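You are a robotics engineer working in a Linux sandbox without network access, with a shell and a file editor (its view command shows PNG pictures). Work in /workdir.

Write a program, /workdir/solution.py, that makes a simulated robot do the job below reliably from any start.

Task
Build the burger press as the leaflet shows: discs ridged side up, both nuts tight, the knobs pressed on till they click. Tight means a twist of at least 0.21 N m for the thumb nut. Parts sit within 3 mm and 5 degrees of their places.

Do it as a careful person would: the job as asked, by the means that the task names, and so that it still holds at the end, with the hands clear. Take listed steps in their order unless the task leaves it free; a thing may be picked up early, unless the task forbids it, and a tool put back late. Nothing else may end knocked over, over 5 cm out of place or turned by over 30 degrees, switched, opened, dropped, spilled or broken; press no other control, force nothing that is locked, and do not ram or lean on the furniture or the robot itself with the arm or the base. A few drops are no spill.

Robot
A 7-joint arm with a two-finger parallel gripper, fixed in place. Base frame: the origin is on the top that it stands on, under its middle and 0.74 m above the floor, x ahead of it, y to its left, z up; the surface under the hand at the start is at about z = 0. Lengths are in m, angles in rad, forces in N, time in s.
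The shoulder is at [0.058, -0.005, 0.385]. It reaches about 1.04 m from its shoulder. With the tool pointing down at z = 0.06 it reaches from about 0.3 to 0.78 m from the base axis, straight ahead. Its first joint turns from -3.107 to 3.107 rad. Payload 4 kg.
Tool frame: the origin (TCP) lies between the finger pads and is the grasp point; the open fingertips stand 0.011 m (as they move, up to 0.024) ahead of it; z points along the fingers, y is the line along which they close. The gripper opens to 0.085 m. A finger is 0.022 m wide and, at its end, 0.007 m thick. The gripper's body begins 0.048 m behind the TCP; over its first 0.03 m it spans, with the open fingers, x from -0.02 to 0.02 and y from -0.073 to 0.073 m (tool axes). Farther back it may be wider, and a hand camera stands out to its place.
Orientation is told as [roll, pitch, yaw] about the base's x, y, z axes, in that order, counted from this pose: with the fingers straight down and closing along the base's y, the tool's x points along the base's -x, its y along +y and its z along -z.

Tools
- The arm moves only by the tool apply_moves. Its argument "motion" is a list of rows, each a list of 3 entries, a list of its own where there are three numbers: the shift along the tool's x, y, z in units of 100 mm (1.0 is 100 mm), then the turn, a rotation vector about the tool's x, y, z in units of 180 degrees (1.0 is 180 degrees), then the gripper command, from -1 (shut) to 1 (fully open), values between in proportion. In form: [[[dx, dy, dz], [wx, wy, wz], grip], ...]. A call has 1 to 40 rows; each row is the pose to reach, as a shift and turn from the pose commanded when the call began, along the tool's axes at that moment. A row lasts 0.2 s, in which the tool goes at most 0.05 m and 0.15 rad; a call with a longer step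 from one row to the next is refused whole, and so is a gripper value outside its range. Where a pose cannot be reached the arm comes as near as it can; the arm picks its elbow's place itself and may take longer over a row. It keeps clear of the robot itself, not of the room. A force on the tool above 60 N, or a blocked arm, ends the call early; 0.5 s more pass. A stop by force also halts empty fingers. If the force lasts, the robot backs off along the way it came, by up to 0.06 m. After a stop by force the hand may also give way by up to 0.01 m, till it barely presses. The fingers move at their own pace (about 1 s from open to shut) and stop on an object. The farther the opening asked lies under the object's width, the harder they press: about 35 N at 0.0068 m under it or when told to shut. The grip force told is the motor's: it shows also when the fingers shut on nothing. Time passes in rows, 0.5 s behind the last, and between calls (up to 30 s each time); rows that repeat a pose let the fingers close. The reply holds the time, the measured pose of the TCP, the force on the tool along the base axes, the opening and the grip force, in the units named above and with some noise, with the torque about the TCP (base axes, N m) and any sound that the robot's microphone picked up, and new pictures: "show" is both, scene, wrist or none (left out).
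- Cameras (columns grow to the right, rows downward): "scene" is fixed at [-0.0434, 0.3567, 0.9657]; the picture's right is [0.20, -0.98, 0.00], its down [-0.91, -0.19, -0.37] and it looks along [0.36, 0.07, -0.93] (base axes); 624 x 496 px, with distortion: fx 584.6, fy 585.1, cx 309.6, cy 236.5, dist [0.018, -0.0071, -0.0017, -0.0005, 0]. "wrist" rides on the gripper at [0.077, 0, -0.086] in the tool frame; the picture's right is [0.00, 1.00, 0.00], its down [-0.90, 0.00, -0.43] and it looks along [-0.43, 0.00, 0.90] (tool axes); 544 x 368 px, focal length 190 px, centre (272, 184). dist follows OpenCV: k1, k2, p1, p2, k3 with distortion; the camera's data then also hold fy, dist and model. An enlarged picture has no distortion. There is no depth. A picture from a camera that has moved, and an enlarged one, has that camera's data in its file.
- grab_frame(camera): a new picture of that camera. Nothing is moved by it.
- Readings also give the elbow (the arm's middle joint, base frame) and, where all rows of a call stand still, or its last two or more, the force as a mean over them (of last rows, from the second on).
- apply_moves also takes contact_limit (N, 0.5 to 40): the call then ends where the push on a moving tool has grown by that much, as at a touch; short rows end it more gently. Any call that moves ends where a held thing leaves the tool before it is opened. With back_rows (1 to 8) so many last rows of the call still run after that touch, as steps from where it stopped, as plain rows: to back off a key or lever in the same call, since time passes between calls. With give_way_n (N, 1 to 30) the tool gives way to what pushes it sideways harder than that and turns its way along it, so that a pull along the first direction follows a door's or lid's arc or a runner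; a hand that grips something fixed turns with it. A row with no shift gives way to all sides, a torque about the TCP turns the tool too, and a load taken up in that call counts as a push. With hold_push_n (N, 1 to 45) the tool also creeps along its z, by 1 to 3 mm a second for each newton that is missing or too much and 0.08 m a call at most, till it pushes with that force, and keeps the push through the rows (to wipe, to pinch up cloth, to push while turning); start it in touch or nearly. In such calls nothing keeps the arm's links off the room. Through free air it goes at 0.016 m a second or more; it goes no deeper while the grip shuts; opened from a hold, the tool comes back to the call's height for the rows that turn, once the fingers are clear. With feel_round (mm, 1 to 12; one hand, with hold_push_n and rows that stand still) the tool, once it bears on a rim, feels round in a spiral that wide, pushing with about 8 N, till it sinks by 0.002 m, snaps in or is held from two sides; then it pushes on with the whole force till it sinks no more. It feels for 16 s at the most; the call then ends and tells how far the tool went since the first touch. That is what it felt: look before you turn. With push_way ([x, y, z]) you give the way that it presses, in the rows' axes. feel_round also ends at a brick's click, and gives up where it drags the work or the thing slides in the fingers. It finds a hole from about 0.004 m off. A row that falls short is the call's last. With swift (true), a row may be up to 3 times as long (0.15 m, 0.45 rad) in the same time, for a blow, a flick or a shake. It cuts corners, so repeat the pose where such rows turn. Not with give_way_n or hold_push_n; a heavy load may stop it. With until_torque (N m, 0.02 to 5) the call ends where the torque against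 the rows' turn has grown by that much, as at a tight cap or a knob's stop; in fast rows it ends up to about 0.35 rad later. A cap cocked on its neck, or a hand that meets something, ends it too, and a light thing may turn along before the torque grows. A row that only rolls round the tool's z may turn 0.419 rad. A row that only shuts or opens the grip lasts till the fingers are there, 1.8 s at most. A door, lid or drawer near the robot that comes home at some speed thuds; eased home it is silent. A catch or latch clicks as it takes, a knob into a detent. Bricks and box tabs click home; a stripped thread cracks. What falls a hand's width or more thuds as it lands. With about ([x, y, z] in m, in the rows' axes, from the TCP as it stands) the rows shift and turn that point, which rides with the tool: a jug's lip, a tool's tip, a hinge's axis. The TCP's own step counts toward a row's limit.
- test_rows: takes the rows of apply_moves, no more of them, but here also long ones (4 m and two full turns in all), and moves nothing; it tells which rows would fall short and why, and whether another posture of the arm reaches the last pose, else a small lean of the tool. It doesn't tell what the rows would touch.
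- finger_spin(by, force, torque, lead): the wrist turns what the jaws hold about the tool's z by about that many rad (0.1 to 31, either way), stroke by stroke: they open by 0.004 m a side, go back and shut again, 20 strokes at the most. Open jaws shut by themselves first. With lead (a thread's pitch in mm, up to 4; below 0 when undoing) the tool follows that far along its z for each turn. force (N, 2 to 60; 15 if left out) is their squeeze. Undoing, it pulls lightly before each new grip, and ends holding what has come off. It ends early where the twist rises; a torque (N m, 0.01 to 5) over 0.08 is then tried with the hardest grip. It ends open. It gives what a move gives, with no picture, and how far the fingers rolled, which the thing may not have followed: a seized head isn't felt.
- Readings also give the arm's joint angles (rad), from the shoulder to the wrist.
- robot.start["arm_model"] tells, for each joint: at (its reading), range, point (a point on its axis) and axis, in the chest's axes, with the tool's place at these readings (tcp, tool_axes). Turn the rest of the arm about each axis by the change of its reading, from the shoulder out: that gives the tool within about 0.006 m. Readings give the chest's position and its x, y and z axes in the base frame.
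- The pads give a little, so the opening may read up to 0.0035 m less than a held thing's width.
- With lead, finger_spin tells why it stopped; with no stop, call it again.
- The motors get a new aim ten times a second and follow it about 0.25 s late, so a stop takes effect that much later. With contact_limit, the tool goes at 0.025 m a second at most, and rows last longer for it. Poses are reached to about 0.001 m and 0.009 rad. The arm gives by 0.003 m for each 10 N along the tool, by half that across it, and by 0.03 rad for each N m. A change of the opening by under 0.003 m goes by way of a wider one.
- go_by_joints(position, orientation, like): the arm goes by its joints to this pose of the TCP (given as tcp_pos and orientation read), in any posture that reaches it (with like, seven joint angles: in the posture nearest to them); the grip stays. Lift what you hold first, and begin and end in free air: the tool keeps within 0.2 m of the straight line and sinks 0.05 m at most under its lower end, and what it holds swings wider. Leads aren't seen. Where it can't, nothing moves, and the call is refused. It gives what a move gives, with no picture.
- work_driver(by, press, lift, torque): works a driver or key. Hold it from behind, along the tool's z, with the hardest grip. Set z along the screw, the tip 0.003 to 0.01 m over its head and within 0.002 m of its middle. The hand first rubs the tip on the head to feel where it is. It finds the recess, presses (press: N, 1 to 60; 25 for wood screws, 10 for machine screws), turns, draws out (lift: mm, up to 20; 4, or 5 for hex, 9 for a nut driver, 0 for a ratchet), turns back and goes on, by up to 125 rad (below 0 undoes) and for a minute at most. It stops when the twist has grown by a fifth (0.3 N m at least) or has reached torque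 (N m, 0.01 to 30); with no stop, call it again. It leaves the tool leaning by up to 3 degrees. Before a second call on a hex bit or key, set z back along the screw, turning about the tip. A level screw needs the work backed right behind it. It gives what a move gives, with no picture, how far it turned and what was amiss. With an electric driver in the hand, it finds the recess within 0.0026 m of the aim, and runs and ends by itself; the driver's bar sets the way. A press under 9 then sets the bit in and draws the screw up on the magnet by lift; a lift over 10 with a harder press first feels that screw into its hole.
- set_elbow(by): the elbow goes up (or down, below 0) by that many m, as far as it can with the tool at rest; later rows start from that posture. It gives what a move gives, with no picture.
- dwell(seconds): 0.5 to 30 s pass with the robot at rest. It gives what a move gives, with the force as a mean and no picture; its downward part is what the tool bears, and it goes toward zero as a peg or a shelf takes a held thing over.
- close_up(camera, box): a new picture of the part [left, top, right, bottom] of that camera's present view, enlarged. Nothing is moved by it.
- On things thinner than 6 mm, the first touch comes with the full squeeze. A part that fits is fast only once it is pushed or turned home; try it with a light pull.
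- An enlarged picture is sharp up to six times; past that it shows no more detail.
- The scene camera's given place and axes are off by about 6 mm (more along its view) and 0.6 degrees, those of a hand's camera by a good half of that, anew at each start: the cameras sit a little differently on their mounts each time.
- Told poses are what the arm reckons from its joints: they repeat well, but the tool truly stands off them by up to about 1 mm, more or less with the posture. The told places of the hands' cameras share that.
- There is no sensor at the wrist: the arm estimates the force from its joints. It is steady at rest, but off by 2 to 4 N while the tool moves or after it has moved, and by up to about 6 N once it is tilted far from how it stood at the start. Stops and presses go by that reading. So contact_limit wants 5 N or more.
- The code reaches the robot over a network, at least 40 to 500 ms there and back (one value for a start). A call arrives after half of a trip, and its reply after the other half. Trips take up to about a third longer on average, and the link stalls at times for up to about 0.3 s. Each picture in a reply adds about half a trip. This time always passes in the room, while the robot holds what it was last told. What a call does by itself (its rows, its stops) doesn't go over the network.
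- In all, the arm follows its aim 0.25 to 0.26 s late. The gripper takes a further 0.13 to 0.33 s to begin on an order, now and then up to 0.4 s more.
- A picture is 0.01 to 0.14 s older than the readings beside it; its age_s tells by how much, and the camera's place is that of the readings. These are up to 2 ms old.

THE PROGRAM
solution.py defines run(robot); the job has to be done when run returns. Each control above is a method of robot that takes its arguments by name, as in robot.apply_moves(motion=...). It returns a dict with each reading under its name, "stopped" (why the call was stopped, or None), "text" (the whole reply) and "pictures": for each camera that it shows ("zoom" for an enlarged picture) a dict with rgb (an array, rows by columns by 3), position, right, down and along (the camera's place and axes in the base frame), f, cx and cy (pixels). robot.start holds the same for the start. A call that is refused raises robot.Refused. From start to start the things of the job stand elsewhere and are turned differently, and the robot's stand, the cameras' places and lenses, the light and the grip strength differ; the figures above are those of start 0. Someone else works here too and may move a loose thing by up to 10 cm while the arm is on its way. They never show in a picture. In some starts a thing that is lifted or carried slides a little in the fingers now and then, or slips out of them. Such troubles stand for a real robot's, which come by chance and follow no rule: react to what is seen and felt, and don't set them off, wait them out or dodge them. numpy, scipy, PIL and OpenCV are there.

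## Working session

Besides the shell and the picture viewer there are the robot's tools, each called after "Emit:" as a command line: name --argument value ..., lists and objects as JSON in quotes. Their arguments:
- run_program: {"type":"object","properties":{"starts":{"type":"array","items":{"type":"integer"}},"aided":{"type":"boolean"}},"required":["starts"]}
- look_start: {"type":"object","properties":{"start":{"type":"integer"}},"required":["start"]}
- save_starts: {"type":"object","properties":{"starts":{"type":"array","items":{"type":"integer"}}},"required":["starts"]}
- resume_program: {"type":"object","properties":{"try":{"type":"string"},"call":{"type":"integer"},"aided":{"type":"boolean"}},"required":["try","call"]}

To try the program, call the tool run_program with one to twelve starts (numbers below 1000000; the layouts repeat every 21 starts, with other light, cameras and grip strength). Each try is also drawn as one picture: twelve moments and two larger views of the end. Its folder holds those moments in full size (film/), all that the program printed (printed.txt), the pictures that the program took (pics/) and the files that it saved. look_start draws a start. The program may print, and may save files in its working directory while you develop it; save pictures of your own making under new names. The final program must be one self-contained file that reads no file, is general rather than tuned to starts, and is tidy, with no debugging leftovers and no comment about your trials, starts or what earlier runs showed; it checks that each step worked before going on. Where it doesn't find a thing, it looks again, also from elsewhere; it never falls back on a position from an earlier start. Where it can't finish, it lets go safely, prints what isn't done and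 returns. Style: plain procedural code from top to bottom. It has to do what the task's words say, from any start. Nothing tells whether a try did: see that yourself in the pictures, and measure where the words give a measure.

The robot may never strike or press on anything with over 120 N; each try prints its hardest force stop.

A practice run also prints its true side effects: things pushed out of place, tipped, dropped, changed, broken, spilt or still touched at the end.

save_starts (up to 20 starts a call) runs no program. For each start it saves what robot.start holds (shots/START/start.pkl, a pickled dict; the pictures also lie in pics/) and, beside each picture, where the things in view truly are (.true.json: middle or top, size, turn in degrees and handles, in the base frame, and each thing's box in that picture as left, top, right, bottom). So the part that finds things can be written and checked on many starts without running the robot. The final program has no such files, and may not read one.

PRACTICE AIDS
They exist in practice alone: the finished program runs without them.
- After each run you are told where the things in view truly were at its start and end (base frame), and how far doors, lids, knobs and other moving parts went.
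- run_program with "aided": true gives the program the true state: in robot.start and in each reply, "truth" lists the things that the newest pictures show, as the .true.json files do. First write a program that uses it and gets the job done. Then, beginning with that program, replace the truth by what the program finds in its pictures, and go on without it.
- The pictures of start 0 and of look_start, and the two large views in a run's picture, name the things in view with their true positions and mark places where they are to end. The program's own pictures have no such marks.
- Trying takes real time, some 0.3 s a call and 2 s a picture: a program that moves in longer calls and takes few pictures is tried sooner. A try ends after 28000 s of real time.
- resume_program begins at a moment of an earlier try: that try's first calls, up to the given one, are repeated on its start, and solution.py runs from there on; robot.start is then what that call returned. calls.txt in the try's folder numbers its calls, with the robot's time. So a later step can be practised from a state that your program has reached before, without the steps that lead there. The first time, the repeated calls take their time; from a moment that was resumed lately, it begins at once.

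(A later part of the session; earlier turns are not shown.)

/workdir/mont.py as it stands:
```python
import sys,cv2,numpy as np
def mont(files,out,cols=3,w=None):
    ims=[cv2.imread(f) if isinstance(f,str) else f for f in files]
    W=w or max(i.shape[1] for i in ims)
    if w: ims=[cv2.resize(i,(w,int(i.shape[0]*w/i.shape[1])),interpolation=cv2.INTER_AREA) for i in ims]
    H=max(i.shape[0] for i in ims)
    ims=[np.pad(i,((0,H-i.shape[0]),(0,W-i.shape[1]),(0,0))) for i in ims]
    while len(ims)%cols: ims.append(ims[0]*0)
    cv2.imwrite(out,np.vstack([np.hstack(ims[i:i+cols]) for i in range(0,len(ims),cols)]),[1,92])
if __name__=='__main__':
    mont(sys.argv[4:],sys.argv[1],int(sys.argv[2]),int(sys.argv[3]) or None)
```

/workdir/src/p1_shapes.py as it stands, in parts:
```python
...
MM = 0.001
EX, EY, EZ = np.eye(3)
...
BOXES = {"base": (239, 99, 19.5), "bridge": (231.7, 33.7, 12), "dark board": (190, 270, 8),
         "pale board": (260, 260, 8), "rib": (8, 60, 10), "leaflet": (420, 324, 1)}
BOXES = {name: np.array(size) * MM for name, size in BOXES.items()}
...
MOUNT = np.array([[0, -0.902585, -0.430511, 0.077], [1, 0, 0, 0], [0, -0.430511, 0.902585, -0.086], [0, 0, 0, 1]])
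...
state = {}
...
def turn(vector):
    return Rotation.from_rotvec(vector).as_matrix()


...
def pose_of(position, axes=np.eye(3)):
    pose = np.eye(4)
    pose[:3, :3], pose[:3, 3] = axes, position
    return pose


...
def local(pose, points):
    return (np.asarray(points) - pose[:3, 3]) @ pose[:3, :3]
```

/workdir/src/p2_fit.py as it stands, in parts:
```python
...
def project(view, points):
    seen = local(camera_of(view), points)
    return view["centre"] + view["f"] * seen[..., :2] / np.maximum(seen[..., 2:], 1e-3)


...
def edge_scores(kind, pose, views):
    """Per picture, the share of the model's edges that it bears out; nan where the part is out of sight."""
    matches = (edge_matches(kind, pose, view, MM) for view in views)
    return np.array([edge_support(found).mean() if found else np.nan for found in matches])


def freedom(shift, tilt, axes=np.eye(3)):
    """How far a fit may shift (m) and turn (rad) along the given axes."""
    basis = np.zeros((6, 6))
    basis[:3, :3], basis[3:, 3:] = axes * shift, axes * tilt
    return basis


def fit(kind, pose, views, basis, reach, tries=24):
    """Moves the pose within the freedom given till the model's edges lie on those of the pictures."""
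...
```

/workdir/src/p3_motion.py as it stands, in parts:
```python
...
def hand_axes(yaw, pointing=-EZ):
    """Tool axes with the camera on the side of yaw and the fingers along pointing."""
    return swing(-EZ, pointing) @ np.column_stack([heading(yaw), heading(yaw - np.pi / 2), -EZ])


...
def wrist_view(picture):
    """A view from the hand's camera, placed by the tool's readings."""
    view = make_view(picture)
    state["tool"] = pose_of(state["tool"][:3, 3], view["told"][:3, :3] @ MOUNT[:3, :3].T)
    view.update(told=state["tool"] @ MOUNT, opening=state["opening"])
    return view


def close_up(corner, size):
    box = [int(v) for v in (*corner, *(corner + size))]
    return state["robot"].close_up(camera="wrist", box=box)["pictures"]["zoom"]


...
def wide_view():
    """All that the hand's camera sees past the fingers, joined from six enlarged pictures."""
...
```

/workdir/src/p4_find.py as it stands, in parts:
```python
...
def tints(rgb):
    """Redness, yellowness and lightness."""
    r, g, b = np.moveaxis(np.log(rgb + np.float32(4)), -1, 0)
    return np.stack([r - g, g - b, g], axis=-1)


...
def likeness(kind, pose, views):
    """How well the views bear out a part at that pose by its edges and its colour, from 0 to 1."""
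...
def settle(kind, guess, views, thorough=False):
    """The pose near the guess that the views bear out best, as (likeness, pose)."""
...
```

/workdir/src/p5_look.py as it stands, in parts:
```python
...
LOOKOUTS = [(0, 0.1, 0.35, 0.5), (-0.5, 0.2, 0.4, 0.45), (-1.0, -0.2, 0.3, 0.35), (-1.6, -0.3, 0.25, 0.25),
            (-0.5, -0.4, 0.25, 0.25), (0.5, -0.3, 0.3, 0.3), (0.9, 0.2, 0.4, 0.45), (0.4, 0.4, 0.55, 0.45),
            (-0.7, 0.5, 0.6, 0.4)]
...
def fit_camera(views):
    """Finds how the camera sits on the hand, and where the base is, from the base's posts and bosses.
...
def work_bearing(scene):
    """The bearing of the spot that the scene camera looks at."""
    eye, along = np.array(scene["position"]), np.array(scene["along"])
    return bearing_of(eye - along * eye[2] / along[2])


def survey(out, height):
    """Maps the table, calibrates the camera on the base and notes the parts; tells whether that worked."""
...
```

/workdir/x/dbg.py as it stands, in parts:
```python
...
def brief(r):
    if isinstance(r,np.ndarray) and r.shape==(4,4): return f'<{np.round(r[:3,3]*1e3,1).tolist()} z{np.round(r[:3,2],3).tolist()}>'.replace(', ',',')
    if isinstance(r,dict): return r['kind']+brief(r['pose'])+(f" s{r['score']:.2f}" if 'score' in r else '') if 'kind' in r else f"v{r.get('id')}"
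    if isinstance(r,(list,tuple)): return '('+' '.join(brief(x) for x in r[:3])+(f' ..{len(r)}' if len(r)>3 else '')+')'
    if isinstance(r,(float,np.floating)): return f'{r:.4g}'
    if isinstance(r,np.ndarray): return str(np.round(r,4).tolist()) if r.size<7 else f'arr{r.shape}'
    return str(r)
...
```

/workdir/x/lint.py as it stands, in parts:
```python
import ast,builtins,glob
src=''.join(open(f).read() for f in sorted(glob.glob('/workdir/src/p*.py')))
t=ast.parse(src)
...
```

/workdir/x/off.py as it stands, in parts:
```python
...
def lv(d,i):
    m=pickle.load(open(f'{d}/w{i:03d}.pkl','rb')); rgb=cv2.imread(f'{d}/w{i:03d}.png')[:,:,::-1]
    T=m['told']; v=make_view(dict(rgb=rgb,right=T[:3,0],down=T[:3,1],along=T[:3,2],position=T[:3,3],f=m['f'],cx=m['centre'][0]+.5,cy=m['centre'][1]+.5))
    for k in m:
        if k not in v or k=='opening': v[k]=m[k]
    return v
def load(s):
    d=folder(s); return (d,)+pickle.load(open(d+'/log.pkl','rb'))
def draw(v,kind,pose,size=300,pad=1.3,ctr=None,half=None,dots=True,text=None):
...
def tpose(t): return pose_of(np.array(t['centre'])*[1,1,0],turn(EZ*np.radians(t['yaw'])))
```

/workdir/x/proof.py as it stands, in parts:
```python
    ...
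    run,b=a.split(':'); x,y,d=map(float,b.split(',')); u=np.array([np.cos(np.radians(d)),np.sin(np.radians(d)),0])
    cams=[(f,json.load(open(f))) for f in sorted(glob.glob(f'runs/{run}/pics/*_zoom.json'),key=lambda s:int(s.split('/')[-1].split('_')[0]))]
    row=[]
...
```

```bash
cd /workdir && cat x/off.py; cat > x/replay.py <<'E'
import sys,glob,json,re
exec(''.join(open(f).read() for f in sorted(glob.glob('/workdir/src/p*.py'))))
def brief(r):
    if isinstance(r,np.ndarray) and r.shape==(4,4): return f'<{np.round(r[:3,3]*1e3,1).tolist()} z{np.round(r[:3,2],3).tolist()}>'.replace(', ',',')
    if isinstance(r,dict): return r['kind']+brief(r['pose'])+(f" s{r['score']:.2f}" if 'score' in r else '')
    return str(r)
def groups(run):
    calls=[l.split() for l in open(f'{run}/calls.txt')]
    pics=sorted(glob.glob(f'{run}/pics/*_zoom.json'),key=lambda p:int(re.findall(r'(\d+)_zoom',p)[0]))
    out=[];k=0;prev=None
    for c in calls:
        if c[3]=='close_up':
            if prev!='close_up': out.append((int(c[0]),[]))
            if k<len(pics): out[-1][1].append(pics[k])
            k+=1
        prev=c[3]
    return out
def pic(p):
    d=json.load(open(p)); d['rgb']=cv2.imread(p[:-4]+'png')[:,:,::-1]; return d
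def setup(d,opening):
    axes=Rotation.from_matrix(np.column_stack([d[k] for k in ("right","down","along")])).as_matrix()
    state['tool']=pose_of(d['position'],axes)@np.linalg.inv(MOUNT); state['opening']=opening
def one(p,opening=0.085):
    d=pic(p); setup(d,opening); return wrist_view(d)
def wide(ps,opening=0.085):
    global close_up
    ds=[pic(p) for p in ps]; setup(ds[0],opening); it=iter(ds); close_up=lambda *a: next(it); return wide_view()
def do_survey(G):
    global overview, lift_to, calibrate
    it=iter(G[:4]); overview=lambda *a: wide(next(it)[1]); lift_to=lambda h: True
    cal=[]
    for n,ps in G[4:]:
        if len(ps)!=2: break
        cal+=[one(p) for p in ps]
    def calibrate(ov):
        state['ov']=ov; r=fit_camera(ov+cal[:10]); print('cal',r); return r<1
    return survey(0.35,0.56)
def begin(run):
    sc=json.load(open(f'{run}/pics/000_scene.json'))
    state.update(ahead=work_bearing(sc),things=[],mistaken=[],lookouts=cycle(LOOKOUTS),doubts=[],held=None,grip=1.0,heard='',tool=pose_of([0.4,0,0.3],hand_axes(0)))
    return groups(run)
E
cat > x/t102.py <<'E'
exec(open('/workdir/x/replay.py').read())
import pickle
run=sys.argv[1]
G=begin(run); print([(n,len(p)) for n,p in G])
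print(do_survey(G)); print(state['cast'])
for t in state['things']: print(brief(t))
for p,h in state['room']+state['boards']: print(brief(p),h)
pickle.dump({k:v for k,v in state.items() if k not in('lookouts','ov')},open(run+'/sv.pkl','wb'))
for i,v in enumerate(state['ov']): cv2.imwrite(f'v/ov{i}.jpg',v['rgb'][:,:,::-1])
E
export OMP_NUM_THREADS=1 OPENBLAS_NUM_THREADS=1; (python3 x/t102.py runs/033_start104 > v/104.txt 2>&1 &) ; sleep 20; python3 x/t102.py runs/033_start102; python3 mont.py v/m.jpg 2 800 v/ov0.jpg v/ov1.jpg v/ov2.jpg v/ov3.jpg; cat v/104.txt
```

```text
import sys,pickle,time,glob,os,json; sys.path.insert(0,'.')
exec(''.join(open(f).read() for f in sorted(glob.glob('src/p*.py'))))
from mont import mont
np.set_printoptions(precision=3,suppress=True,linewidth=200)
NAMES={'ridged disc':'disc','mould ring':'ring','press punch':'punch','spacer sleeve':'sleeve','thumb nut':'nut','punch knob':'knob','press bridge':'bridge','press base':'base'}
state.update(camera_fix=np.eye(4),room=[],things=[],held=None,opening=.085)
def folder(s): return [f for f in glob.glob(f'runs/01[012]_start{s}')][0]
def lv(d,i):
    m=pickle.load(open(f'{d}/w{i:03d}.pkl','rb')); rgb=cv2.imread(f'{d}/w{i:03d}.png')[:,:,::-1]
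    T=m['told']; v=make_view(dict(rgb=rgb,right=T[:3,0],down=T[:3,1],along=T[:3,2],position=T[:3,3],f=m['f'],cx=m['centre'][0]+.5,cy=m['centre'][1]+.5))
    for k in m:
        if k not in v or k=='opening': v[k]=m[k]
    return v
def load(s):
    d=folder(s); return (d,)+pickle.load(open(d+'/log.pkl','rb'))
def draw(v,kind,pose,size=300,pad=1.3,ctr=None,half=None,dots=True,text=None):
    e=model_edges(kind,local(pose,camera_of(v)[:3,3])); P=place(pose,e[:,:3]); u=project(v,P)
    c=(u.max(0)+u.min(0))/2 if ctr is None else project(v,ctr); h=half or max(np.ptp(u,axis=0).max()/2*pad,12); k=size/2/h
    M=np.array([[k,0,size/2-k*c[0]],[0,k,size/2-k*c[1]]])
    im=cv2.warpAffine(v['rgb'][:,:,::-1],M,(size,size),flags=cv2.INTER_CUBIC)
    if dots:
      for p in u[in_sight(v,P)]@M[:,:2].T+M[:,2]: cv2.circle(im,(int(p[0]*16),int(p[1]*16)),10,(255,0,255),-1,cv2.LINE_AA,4)
    if text: cv2.putText(im,text,(2,12),0,.42,(0,0,0),3,cv2.LINE_AA); cv2.putText(im,text,(2,12),0,.42,(255,255,255),1,cv2.LINE_AA)
    return im
def others(s):
    o={}
    for f in sorted(glob.glob(folder(s)+'/w*.pkl')):
        for t in pickle.load(open(f,'rb'))['truth']:
            if t['name'] not in NAMES: o.setdefault(t['name'],t)
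    return o
def tpose(t): return pose_of(np.array(t['centre'])*[1,1,0],turn(EZ*np.radians(t['yaw'])))
[(5, 6), (13, 6), (21, 6), (29, 6), (37, 2), (41, 2), (45, 2), (49, 2), (53, 2), (58, 6), (66, 6), (74, 6), (82, 6), (90, 6), (98, 6), (106, 6), (114, 6), (122, 6), (130, 1), (133, 3), (138, 3), (143, 2), (147, 2), (151, 3), (156, 3), (161, 1), (165, 1), (170, 1), (173, 2), (176, 1), (178, 1), (180, 1), (182, 1), (186, 1), (189, 6), (197, 6), (205, 6), (213, 6), (221, 6), (229, 6), (237, 6), (245, 6), (253, 6)]
cal 0.17026826553511398
True
[0.11191703 0.08339134 5.1416636 ]
base<[316.8,76.6,0.0] z[0.0,0.0,1.0]>
bridge<[279.7,-317.8,14.2] z[0.094,0.11,0.989]> s0.84
nut<[394.6,-134.4,0.7] z[0.029,-0.052,0.998]> s0.80
sleeve<[409.1,-68.7,0.2] z[0.003,0.004,1.0]> s0.77
punch<[725.5,150.4,8.6] z[0.001,0.001,1.0]> s0.76
nut<[180.7,-98.5,6.8] z[0.031,-0.011,0.999]> s0.72
punch<[541.8,28.7,0.2] z[-0.001,-0.0,1.0]> s0.72
ring<[672.5,261.1,9.2] z[0.007,0.013,1.0]> s0.72
ring<[347.9,299.2,1.7] z[-0.003,0.012,1.0]> s0.71
knob<[137.9,-277.8,4.0] z[0.006,0.038,0.999]> s0.69
sleeve<[86.5,-232.4,6.6] z[0.017,0.007,1.0]> s0.67
knob<[-23.3,-182.5,2.4] z[0.117,0.002,0.993]> s0.54
<[678.4,-211.5,95.7] z[-0.613,0.61,0.501]> [0.21   0.162  0.1005]
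<[1403.8,-935.2,0.0] z[0.0,0.0,1.0]> [3 1 3]
<[854.1,51.6,0.0] z[0.0,0.0,1.0]> [0.1        0.09619965 0.11      ]
<[1755.1,1104.3,0.0] z[0.0,0.0,1.0]> [1 3 3]
<[-707.2,-1362.0,0.0] z[0.0,0.0,1.0]> [1 3 3]
<[617.5,189.4,4.0] z[0.0,0.0,1.0]> [0.097 0.137 0.004]
<[224.6,-195.6,4.0] z[0.0,0.0,1.0]> [0.132 0.132 0.004]
<[337.7,-209.9,13.0] z[0.0,0.0,1.0]> [0.006 0.032 0.005]
<[238.6,-308.8,13.0] z[0.0,0.0,1.0]> [0.006 0.032 0.005]
[(5, 6), (13, 6), (21, 6), (29, 6), (37, 2), (41, 2), (45, 2), (49, 2), (53, 2), (57, 1), (60, 1), (64, 1), (69, 1), (72, 1), (79, 1), (85, 1), (88, 1), (93, 1), (96, 2), (99, 1), (101, 1), (103, 1), (105, 1), (109, 1), (112, 1), (115, 1), (119, 1), (124, 1), (127, 2), (130, 1), (132, 1), (134, 1), (136, 1), (140, 1), (143, 1), (146, 1), (150, 1), (155, 1), (158, 2), (161, 1), (163, 1), (167, 1), (170, 1), (173, 1), (177, 1), (182, 1), (189, 2), (193, 3), (198, 2), (202, 3), (207, 2), (211, 3), (216, 6), (224, 1), (227, 3), (232, 3), (237, 2), (241, 3), (246, 2), (250, 6), (258, 1), (261, 3), (266, 3), (271, 3), (276, 3), (281, 3), (286, 6), (294, 3), (299, 3), (304, 2), (308, 2), (312, 1), (315, 3), (320, 6), (328, 6), (336, 6), (344, 6), (352, 6), (360, 6), (368, 1), (371, 2), (375, 3), (380, 3), (385, 3), (390, 3), (395, 6), (403, 1), (406, 3), (411, 2), (415, 3), (420, 2), (424, 3), (429, 6), (437, 1), (440, 3), (445, 2), (449, 3), (454, 3), (459, 3), (464, 6), (472, 6), (480, 6), (488, 6), (496, 6), (504, 6), (512, 6), (520, 2), (524, 3), (529, 2), (533, 2), (537, 2), (541, 3), (546, 6), (554, 3), (559, 1), (562, 2), (566, 3), (571, 3), (576, 3), (581, 6), (589, 6), (597, 6), (605, 6), (613, 6), (621, 6), (629, 6), (637, 6), (645, 2), (649, 3), (654, 3), (659, 3), (664, 2), (668, 2), (672, 6), (680, 6), (688, 6), (696, 6), (704, 6), (712, 6), (720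, 6), (728, 6), (736, 6), (744, 3), (749, 2), (753, 2), (757, 3), (762, 2), (766, 3), (771, 6), (779, 6), (787, 6), (795, 6), (803, 6), (811, 6), (819, 6), (827, 6), (835, 6), (843, 2), (847, 3), (852, 3), (857, 3), (862, 3), (867, 3), (872, 6), (883, 6), (891, 6), (899, 6), (907, 6), (915, 3), (920, 2), (924, 3), (929, 2), (933, 2), (937, 2), (941, 6), (949, 3), (954, 3), (959, 3), (964, 1), (967, 1), (970, 1), (974, 1), (979, 1), (982, 1), (989, 1), (992, 1), (995, 1), (998, 1)]
cal 0.23585369034975656
True
[0.09850408 0.07985368 4.744932  ]
base<[377.9,-30.3,0.0] z[0.0,0.0,1.0]>
sleeve<[503.5,-1.0,1.5] z[-0.008,-0.006,1.0]> s0.76
sleeve<[444.8,-357.4,-0.1] z[-0.005,0.014,1.0]> s0.73
punch<[250.9,340.3,9.8] z[-0.001,0.002,1.0]> s0.70
punch<[217.7,-30.2,0.9] z[0.002,0.001,1.0]> s0.67
ring<[190.5,227.5,10.7] z[-0.027,0.025,0.999]> s0.67
nut<[609.9,-143.8,8.1] z[-0.124,0.04,0.991]> s0.65
ring<[335.6,201.5,10.9] z[-0.012,0.023,1.0]> s0.64
bridge<[770.8,-256.1,11.5] z[0.066,-0.075,0.995]> s0.63
knob<[560.2,-233.2,9.1] z[-0.016,-0.012,1.0]> s0.62
nut<[680.9,-362.2,0.9] z[-0.022,0.025,0.999]> s0.60
disc<[245.2,77.4,10.6] z[0.036,0.021,0.999]> s0.58
disc<[411.6,93.9,2.5] z[0.059,0.013,0.998]> s0.56
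knob<[702.6,-308.2,11.5] z[0.685,-0.598,0.416]> s0.40
<[685.5,199.2,96.9] z[-0.602,-0.623,0.498]> [0.21   0.162  0.1005]
<[1397.5,935.3,0.0] z[0.0,0.0,1.0]> [3 1 3]
<[419.8,370.4,0.0] z[0.0,0.0,1.0]> [0.1        0.09574548 0.11      ]
<[-797.4,1400.8,0.0] z[0.0,0.0,1.0]> [1 3 3]
<[1763.5,-1076.6,0.0] z[0.0,0.0,1.0]> [1 3 3]
<[235.3,192.1,4.0] z[0.0,0.0,1.0]> [0.097 0.137 0.004]
<[619.4,-200.2,4.0] z[0.0,0.0,1.0]> [0.132 0.132 0.004]
<[633.8,-87.1,13.0] z[0.0,0.0,1.0]> [0.006 0.032 0.005]
<[732.5,-186.4,13.0] z[0.0,0.0,1.0]> [0.006 0.032 0.005]
```

View /workdir/v/m.jpg

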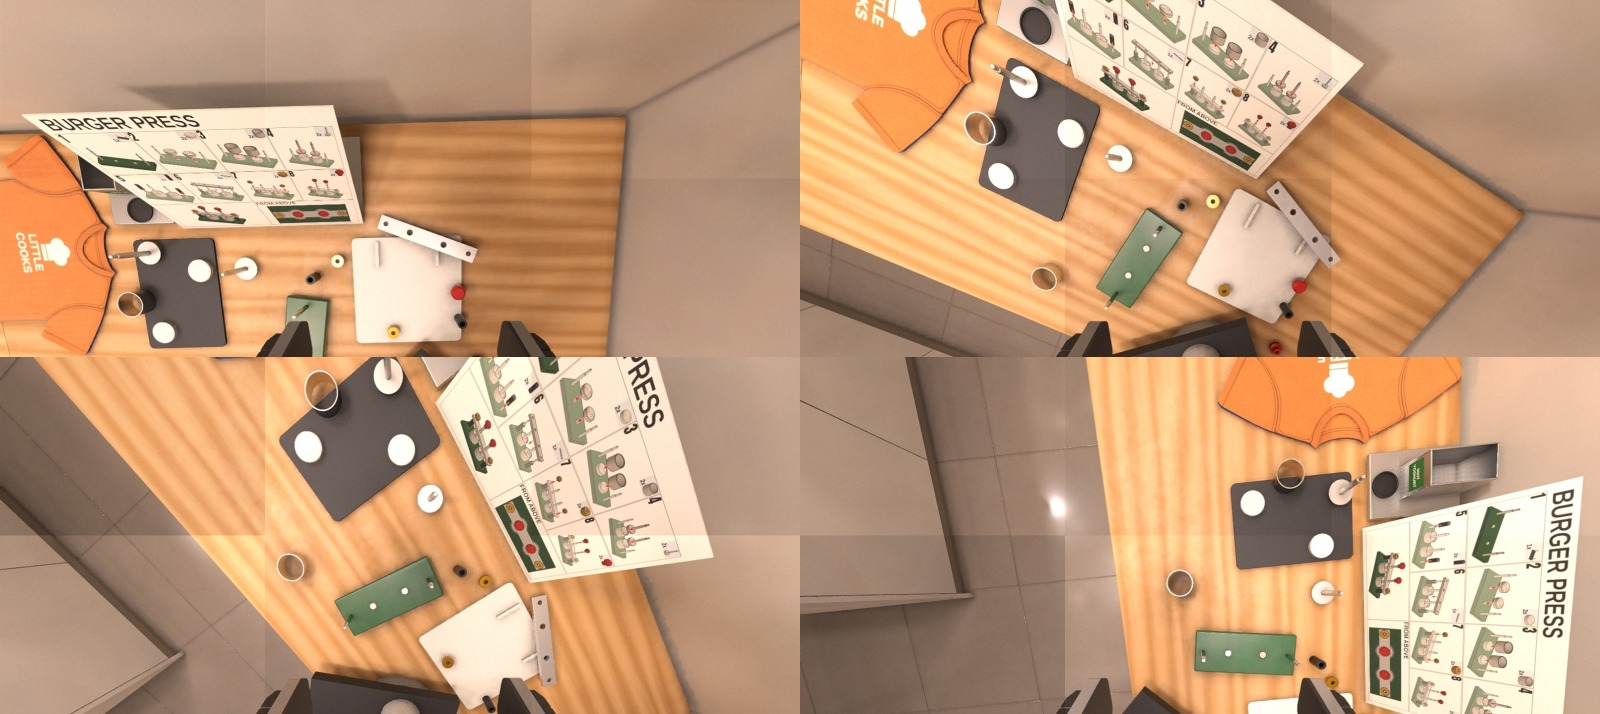

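```bash
cd /workdir && cat > x/t102b.py <<'E'
exec(open('/workdir/x/replay.py').read())
import pickle
run='runs/033_start102'
G=begin(run); state.update(pickle.load(open(run+'/sv.pkl','rb')))
V=[wide(p) for n,p in G[:4]]
for c in ([0.586,0.286,0.008],[0.615,0.105,0.008]):
    p=pose_of(c); s,q=settle('disc',p,V); print(round(s,2),brief(q),edge_scores('disc',q,V).round(2),[round(likeness('disc',q,[v]),2) for v in V])
    for v in V:
        u=project(v,np.array(c)+[0,0,.012]).round().astype(int); px=v['rgb'][u[1],u[0]]; print('  ',px,(tints(px)-state['cast']).round(2))
ims=[]
for n,p in G:
    if 129<n<188:
        v=one(p[0]); ims.append(p[0][:-4]+'png')
        if n<166:
            s,q=settle('disc',pose_of([0.615,0.105,0.008]),[v],True); print(n,round(s,2),brief(q),edge_scores('disc',q,[v]).round(2))
print(' '.join(ims),file=open('v/l.txt','w'))
E
export OMP_NUM_THREADS=1 OPENBLAS_NUM_THREADS=1; python3 x/t102b.py; python3 mont.py v/m.jpg 4 380 $(cat v/l.txt)
```

```text
0.24 <[586.7,286.0,8.8] z[-0.024,-0.032,0.999]> [0.57 0.63 0.51 0.49] [np.float64(0.25), np.float64(0.25), np.float64(0.2), np.float64(0.2)]
   [255 255 242] [-0.11 -0.03  0.42]
   [254 255 254] [-0.12 -0.08  0.42]
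   [253 253 250] [-0.11 -0.07  0.41]
   [254 255 244] [-0.12 -0.04  0.42]
0.23 <[616.5,104.7,8.9] z[-0.06,-0.015,0.998]> [0.58 0.56 0.55 0.56] [np.float64(0.25), np.float64(0.22), np.float64(0.22), np.float64(0.22)]
   [255 255 242] [-0.11 -0.03  0.42]
   [255 255 242] [-0.11 -0.03  0.42]
   [254 253 248] [-0.11 -0.06  0.41]
   [254 254 255] [-0.11 -0.09  0.41]
130 0.86 <[616.2,104.8,8.1] z[0.005,-0.005,1.0]> [0.86]
133 0.43 <[616.4,104.9,8.6] z[0.001,-0.001,1.0]> [0.8]
138 0.33 <[616.2,105.0,8.2] z[-0.002,0.004,1.0]> [0.82]
143 0.0 <[615.0,105.0,8.0] z[0.0,0.0,1.0]> [nan]
147 0.0 <[615.0,105.0,8.0] z[0.0,0.0,1.0]> [nan]
151 0.0 <[615.0,105.0,8.0] z[0.0,0.0,1.0]> [nan]
156 0.0 <[615.0,105.0,8.0] z[0.0,0.0,1.0]> [nan]
161 0.85 <[616.2,104.7,8.1] z[0.005,-0.004,1.0]> [0.85]
165 0.78 <[616.2,104.6,8.4] z[0.001,-0.001,1.0]> [0.78]
```

View /workdir/v/m.jpg

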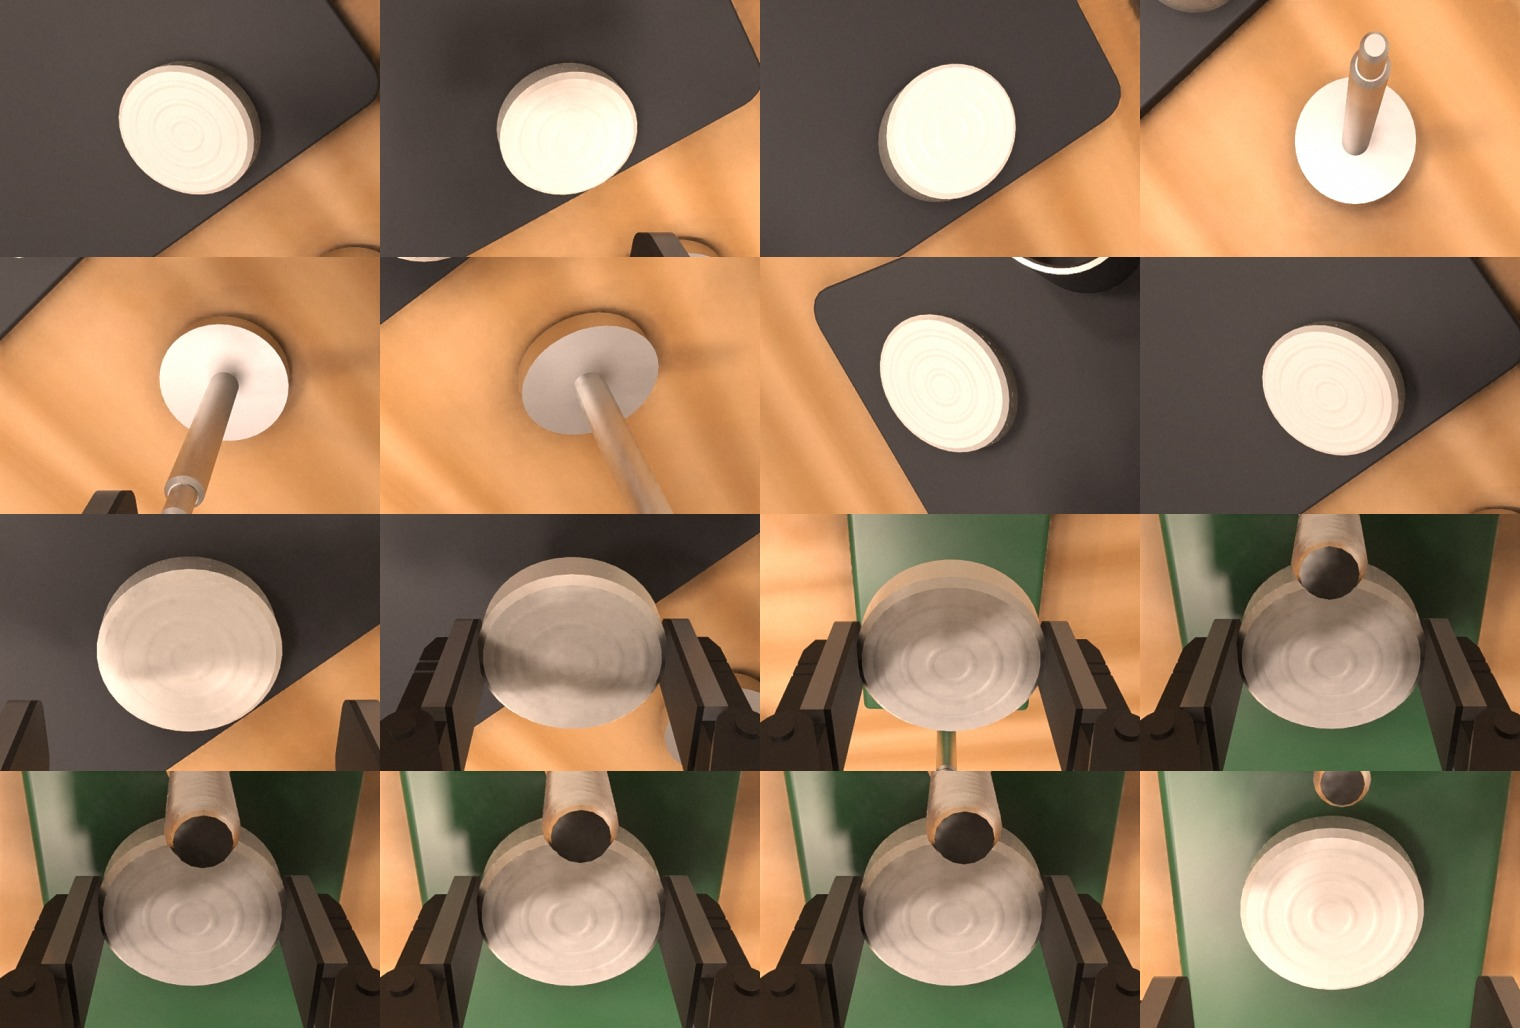

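```bash
cd /workdir && cat > x/t104.py <<'E'
exec(open('/workdir/x/replay.py').read())
import pickle
run='runs/033_start104'
G=begin(run); state.update(pickle.load(open(run+'/sv.pkl','rb')))
ims=[]
for n,p in G:
    if n in (189,193,224,227,258,261,294,312,368,403,437,520,554,645,744,843,915,949,954,959,964,967,970,998):
        ims.append(p[-1 if n in(189,193,949,954,959) else 0][:-4]+'png')
print(' '.join(ims),file=open('v/l.txt','w'))
seen={}
for f in glob.glob('runs/0[12]*/w00[0-3].pkl'):
    tr=pickle.load(open(f,'rb')).get('truth') or []
    d={t['name']:t for t in tr}
    if 'pump stand' in d and 'press leaflet' in d:
        s=int(re.findall(r'start(\d+)',f)[0])%21
        if s in seen: continue
        a,b=d['pump stand'],d['press leaflet']; seen[s]=1
        print(s,np.round(local(pose_of(b['centre'],turn(EZ*np.radians(a['yaw']))),a['centre']),3),a['size'],a['yaw'],b['yaw'],b['size'])
E
export OMP_NUM_THREADS=1 OPENBLAS_NUM_THREADS=1; python3 x/t104.py; python3 mont.py v/m.jpg 6 270 $(cat v/l.txt)
```

```text
(no output)
```

View /workdir/v/m.jpg

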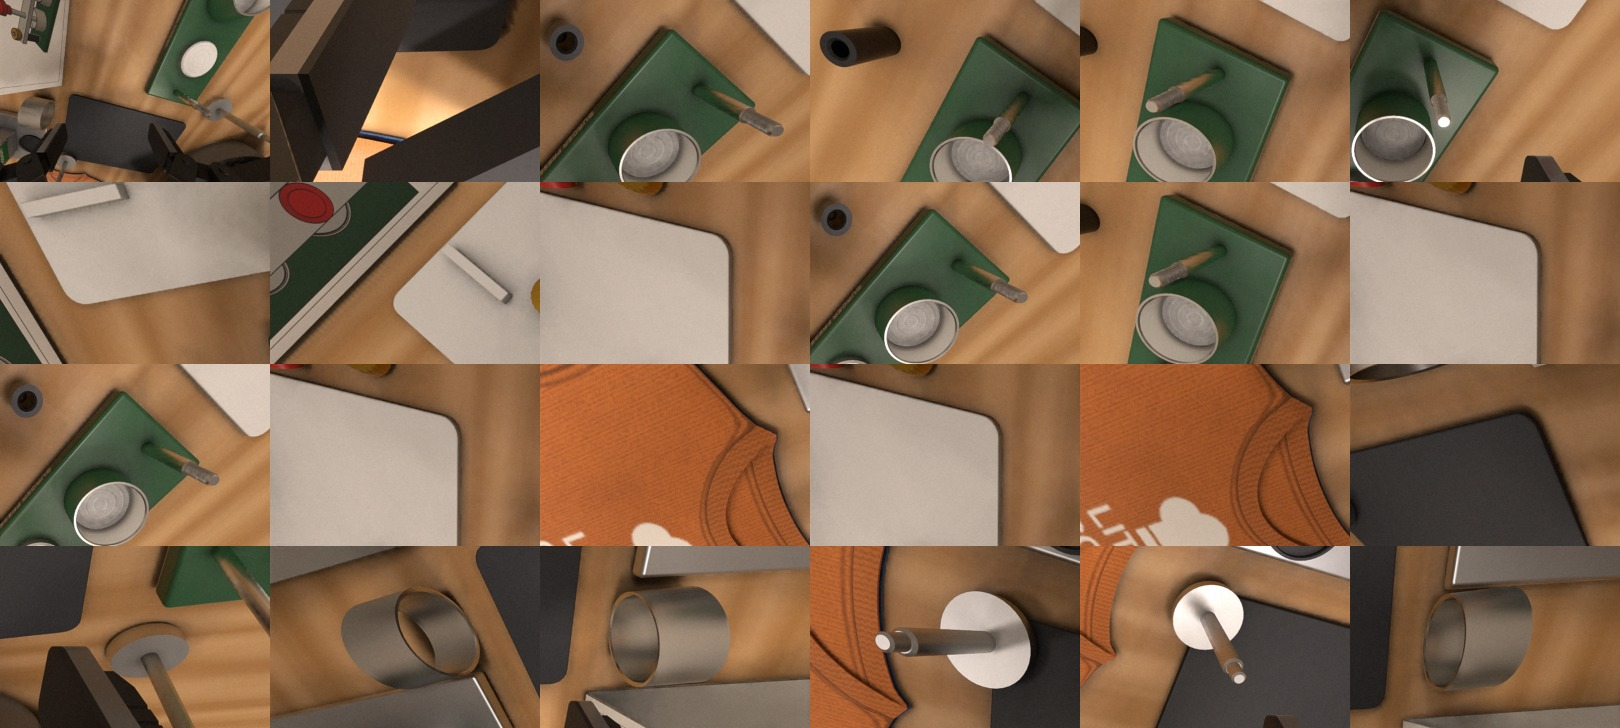

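```bash
cd /workdir && ls; ls shots | tr '\n' ' '; ls runs | cut -d_ -f1 | uniq -c | tr '\n' ' '; for r in runs/028_start72 runs/030_start84 runs/012* ; do ls $r | grep -c "^w.*pkl"; done | tr '\n' ' '; cat > x/t_stand.py <<'E'
exec(open('/workdir/x/replay.py').read())
import pickle
seen={}
for d in sorted(glob.glob('runs/0*')):
    s=int(re.findall(r'start(\d+)',d)[0])%21
    if s in seen: continue
    o={}
    for f in glob.glob(d+'/w00*.pkl'):
        for t in pickle.load(open(f,'rb')).get('truth') or []: o[t['name']]=t
    if 'press leaflet' in o:
        b=o['press leaflet']; 
        for k,a in o.items():
            if not any(w in k for w in('press','ring','disc','sleeve','nut','knob','mould')):
                seen[s]=1; print(d[5:],s,k,np.round(local(pose_of(b['centre'],turn(EZ*np.radians(b['yaw']))),a['centre']),3),a['size'],a['yaw'],b['yaw'])
E
python3 x/t_stand.py
```

```text
__pycache__
bak025
good027.py
good033.py
mk.sh
mont.py
pics
runs
shots
solution.py
src
start0
survey.py
survey.txt
v
x
0 1 10 11 12 13 14 15 16 17 18 19 2 20 3 4 5 6 7 8 9       1 002       1 004       1 005       1 006       1 007      12 008       2 009       2 010      10 011       9 012       1 013       3 014       1 015       1 016       1 017       1 018      10 019       1 020      12 021       1 022       1 023       1 024      10 025      11 026      11 027      11 028       1 029      10 030       1 031       1 032      11 033 167 171 33 33 33 33 31 32 31 33 33 010_start8 8 pump stand [-0.296  0.016 -0.083] [0.14, 0.2, 0.1] -135.0 -135.0
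011_start0 0 pump stand [-0.306  0.017 -0.083] [0.14, 0.2, 0.1] -90.0 -89.0
011_start11 11 pump stand [-0.303  0.012 -0.083] [0.14, 0.2, 0.1] -135.0 -134.0
011_start6 6 pump stand [-0.324  0.029 -0.083] [0.14, 0.2, 0.1] 0.0 2.0Traceback (most recent call last):
  File "/workdir/x/t_stand.py", line 14, in <module>
    seen[s]=1; print(d[5:],s,k,np.round(local(pose_of(b['centre'],turn(EZ*np.radians(b['yaw']))),a['centre']),3),a['size'],a['yaw'],b['yaw'])
                                                                                                                 ~^^^^^^^^
KeyError: 'size'
```

```bash
cd /workdir && sed -i "s/a\['size'\]/a.get('size')/; s/a\['yaw'\]/a.get('yaw')/; s/seen\[s\]=1; print/seen.update({s:1} if 'pump' in k else {}); print/; s/'\/w00\*.pkl'/'\/w0[0-5]*.pkl'/" x/t_stand.py; python3 x/t_stand.py | grep -v "shirt" | head -70
```

```text
010_start3 3 pump stand [-0.295  0.015 -0.083] [0.14, 0.2, 0.1] -90.0 -90.0
010_start8 8 pump stand [-0.296  0.016 -0.083] [0.14, 0.2, 0.1] -135.0 -135.0
011_start0 0 pump stand [-0.306  0.017 -0.083] [0.14, 0.2, 0.1] -90.0 -89.0
011_start1 1 pump stand [-0.305  0.006 -0.083] [0.14, 0.2, 0.1] -45.0 -45.0
011_start10 10 pump stand [-0.295  0.015 -0.083] [0.14, 0.2, 0.1] -135.0 -135.0
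011_start11 11 pump stand [-0.303  0.012 -0.083] [0.14, 0.2, 0.1] -135.0 -134.0
011_start2 2 pump stand [-0.295  0.015 -0.083] [0.14, 0.2, 0.1] -45.0 -45.0
011_start4 4 pump stand [-0.296  0.015 -0.082] [0.14, 0.2, 0.1] 0.0 0.0
011_start5 5 pump stand [-0.302  0.011 -0.083] [0.14, 0.2, 0.1] 0.0 0.0
011_start6 6 pump stand [-0.324  0.029 -0.083] [0.14, 0.2, 0.1] 0.0 2.0
011_start7 7 pump stand [-0.307  0.01  -0.083] [0.14, 0.2, 0.1] -45.0 -46.0
011_start9 9 pump stand [-0.381 -0.032 -0.083] [0.14, 0.2, 0.1] -45.0 -45.0
012_start12 12 pump stand [-0.339 -0.031 -0.083] [0.14, 0.2, 0.1] -45.0 -45.0
012_start13 13 pump stand [-0.294  0.016 -0.083] [0.14, 0.2, 0.1] -135.0 -135.0
012_start14 14 pump stand [-0.308  0.011 -0.083] [0.14, 0.2, 0.1] 0.0 1.0
012_start15 15 pump stand [-0.295  0.015 -0.083] [0.14, 0.2, 0.1] 0.0 0.0
012_start16 16 pump stand [-0.294  0.016 -0.083] [0.14, 0.2, 0.1] -135.0 -135.0
012_start17 17 pump stand [-0.316  0.008 -0.083] [0.14, 0.2, 0.1] 0.0 0.0
012_start18 18 pump stand [-0.294  0.016 -0.083] [0.14, 0.2, 0.1] -135.0 -135.0
012_start19 19 pump stand [-0.304  0.024 -0.083] [0.14, 0.2, 0.1] -135.0 -130.0
012_start20 20 pump stand [-0.369  0.024 -0.083] [0.14, 0.2, 0.1] -45.0 -44.0
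```

```bash
cd /workdir && cat > x/t_stand2.py <<'E'
exec(open('x/off.py').read())
ims=[]
for d in ['runs/028_start72','runs/028_start75','runs/030_start83']:
    st=pickle.load(open(sorted(glob.glob(d+'/state_*.pkl'),key=len)[0],'rb')); state.update(st)
    V=[lv(d,i) for i in range(4)]
    T=None
    for f in glob.glob(d+'/w*.pkl'):
        for t in pickle.load(open(f,'rb')).get('truth') or []:
            if t['name']=='pump stand': T=t
        if T: break
    print(d,T)
    if not T: continue
    BOXES['stand']=np.array([.14,.2,.01])
    for v in V: ims.append(draw(v,'stand',tpose(T),400,1.25))
cv2.imwrite('v/m.jpg',np.vstack([np.hstack(ims[i:i+4]) for i in range(0,len(ims),4)]))
E
export OMP_NUM_THREADS=1 OPENBLAS_NUM_THREADS=1; python3 x/t_stand2.py
```

```text
runs/028_start72 {'name': 'pump stand', 'centre': [0.387, 0.422, 0.05], 'size': [0.14, 0.2, 0.1], 'yaw': -45.0, 'tilt': 0, 'foot_top_z': [0.0, 0.1]}
runs/028_start75 {'name': 'pump stand', 'centre': [0.422, 0.387, 0.05], 'size': [0.14, 0.2, 0.1], 'yaw': -45.0, 'tilt': 0, 'foot_top_z': [0.0, 0.1]}
runs/030_start83 {'name': 'pump stand', 'centre': [0.387, 0.422, 0.05], 'size': [0.14, 0.2, 0.1], 'yaw': -45.0, 'tilt': 0, 'foot_top_z': [0.0, 0.1]}
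```

View /workdir/v/m.jpg

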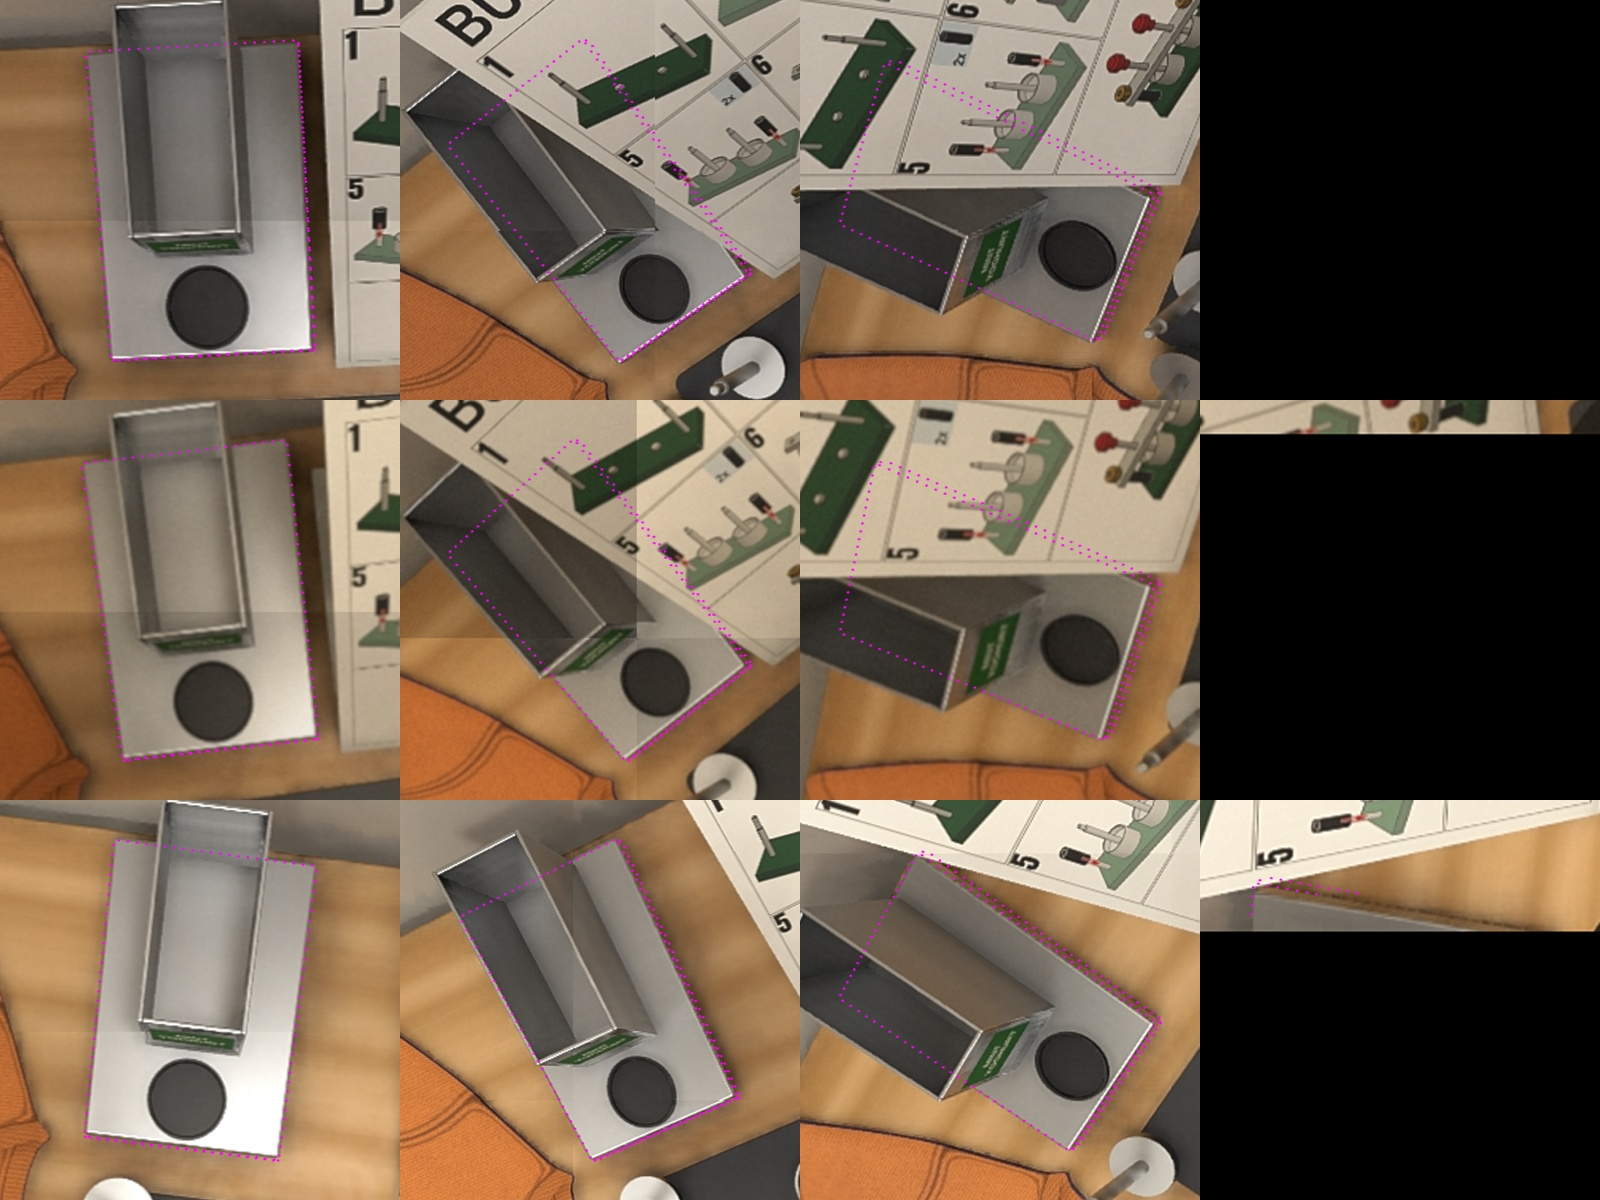

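```bash
cd /workdir && cat > x/t_stand3.py <<'E'
exec(open('x/off.py').read())
import re
C=[]
for d in sorted(glob.glob('runs/0*')):
    f=sorted(glob.glob(d+'/state_*.pkl'),key=len)
    if f:
        st=pickle.load(open(f[0],'rb'))
        if 'cast' in st: C.append((int(d.split('start')[1]),*st['cast']))
C=np.array(sorted({c[0]:c for c in C}.values())); print(len(C))
for k in (1,2,3): o=C[np.argsort(C[:,k])]; print(k,o[:4,[0,k]].round(2).tolist(),o[-5:,[0,k]].round(2).tolist())
S=[]
for d,c in (('runs/028_start72',[0.387,0.422,0]),('runs/028_start75',[0.422,0.387,0]),('runs/030_start83',[0.387,0.422,0])):
    st=pickle.load(open(sorted(glob.glob(d+'/state_*.pkl'),key=len)[0],'rb'))
    S.append((st,[lv(d,i) for i in range(3)],pose_of(c,turn(-EZ*np.pi/4))))
res=[]
for w,l,h,y in product((62,64,66,68),(122,125,128,131,134),(92,94,96),(28,)):
    BOXES['t']=np.array([w,l,h])*MM; sc=[];ys=[]
    for st,V,P in S:
        state.update(st); p=fit('t',P@pose_of([0,y*MM,0.1-h*MM]),V,freedom([.003,.003,0],[0,0,.01]),.005); sc.append(likeness('t',p,V)); ys.append(local(P,p[:3,3])[:2])
    res.append((np.mean(sc),w,l,h,np.mean(ys,0)*1e3))
for r in sorted(res,key=lambda r:-r[0])[:6]: print(r)
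E
export OMP_NUM_THREADS=1 OPENBLAS_NUM_THREADS=1; time python3 x/t_stand3.py
```

```text
61
1 [[5.0, -0.05], [59.0, -0.05], [15.0, -0.03], [50.0, -0.01]] [[77.0, 0.09], [1.0, 0.09], [12.0, 0.09], [14.0, 0.11], [78.0, 0.12]]
2 [[43.0, 0.02], [5.0, 0.02], [9.0, 0.03], [8.0, 0.03]] [[89.0, 0.14], [14.0, 0.15], [77.0, 0.15], [75.0, 0.16], [41.0, 0.16]]
3 [[33.0, 4.52], [2.0, 4.68], [5.0, 4.71], [48.0, 4.72]] [[87.0, 5.11], [8.0, 5.12], [50.0, 5.13], [44.0, 5.17], [92.0, 5.19]]
(np.float64(0.5312672831265209), 64, 125, 92, array([ 0.631, 29.831]))
(np.float64(0.5238077112068374), 64, 125, 94, array([ 0.613, 29.914]))
(np.float64(0.5110032876078491), 62, 125, 92, array([ 0.941, 29.608]))
(np.float64(0.5088326166832848), 64, 122, 92, array([ 0.655, 28.416]))
(np.float64(0.5076445737289982), 62, 125, 94, array([ 0.785, 30.225]))
(np.float64(0.5046274661763569), 64, 125, 96, array([ 1.641, 29.656]))
real	0m6.176s
user	0m5.972s
sys	0m0.147s
```

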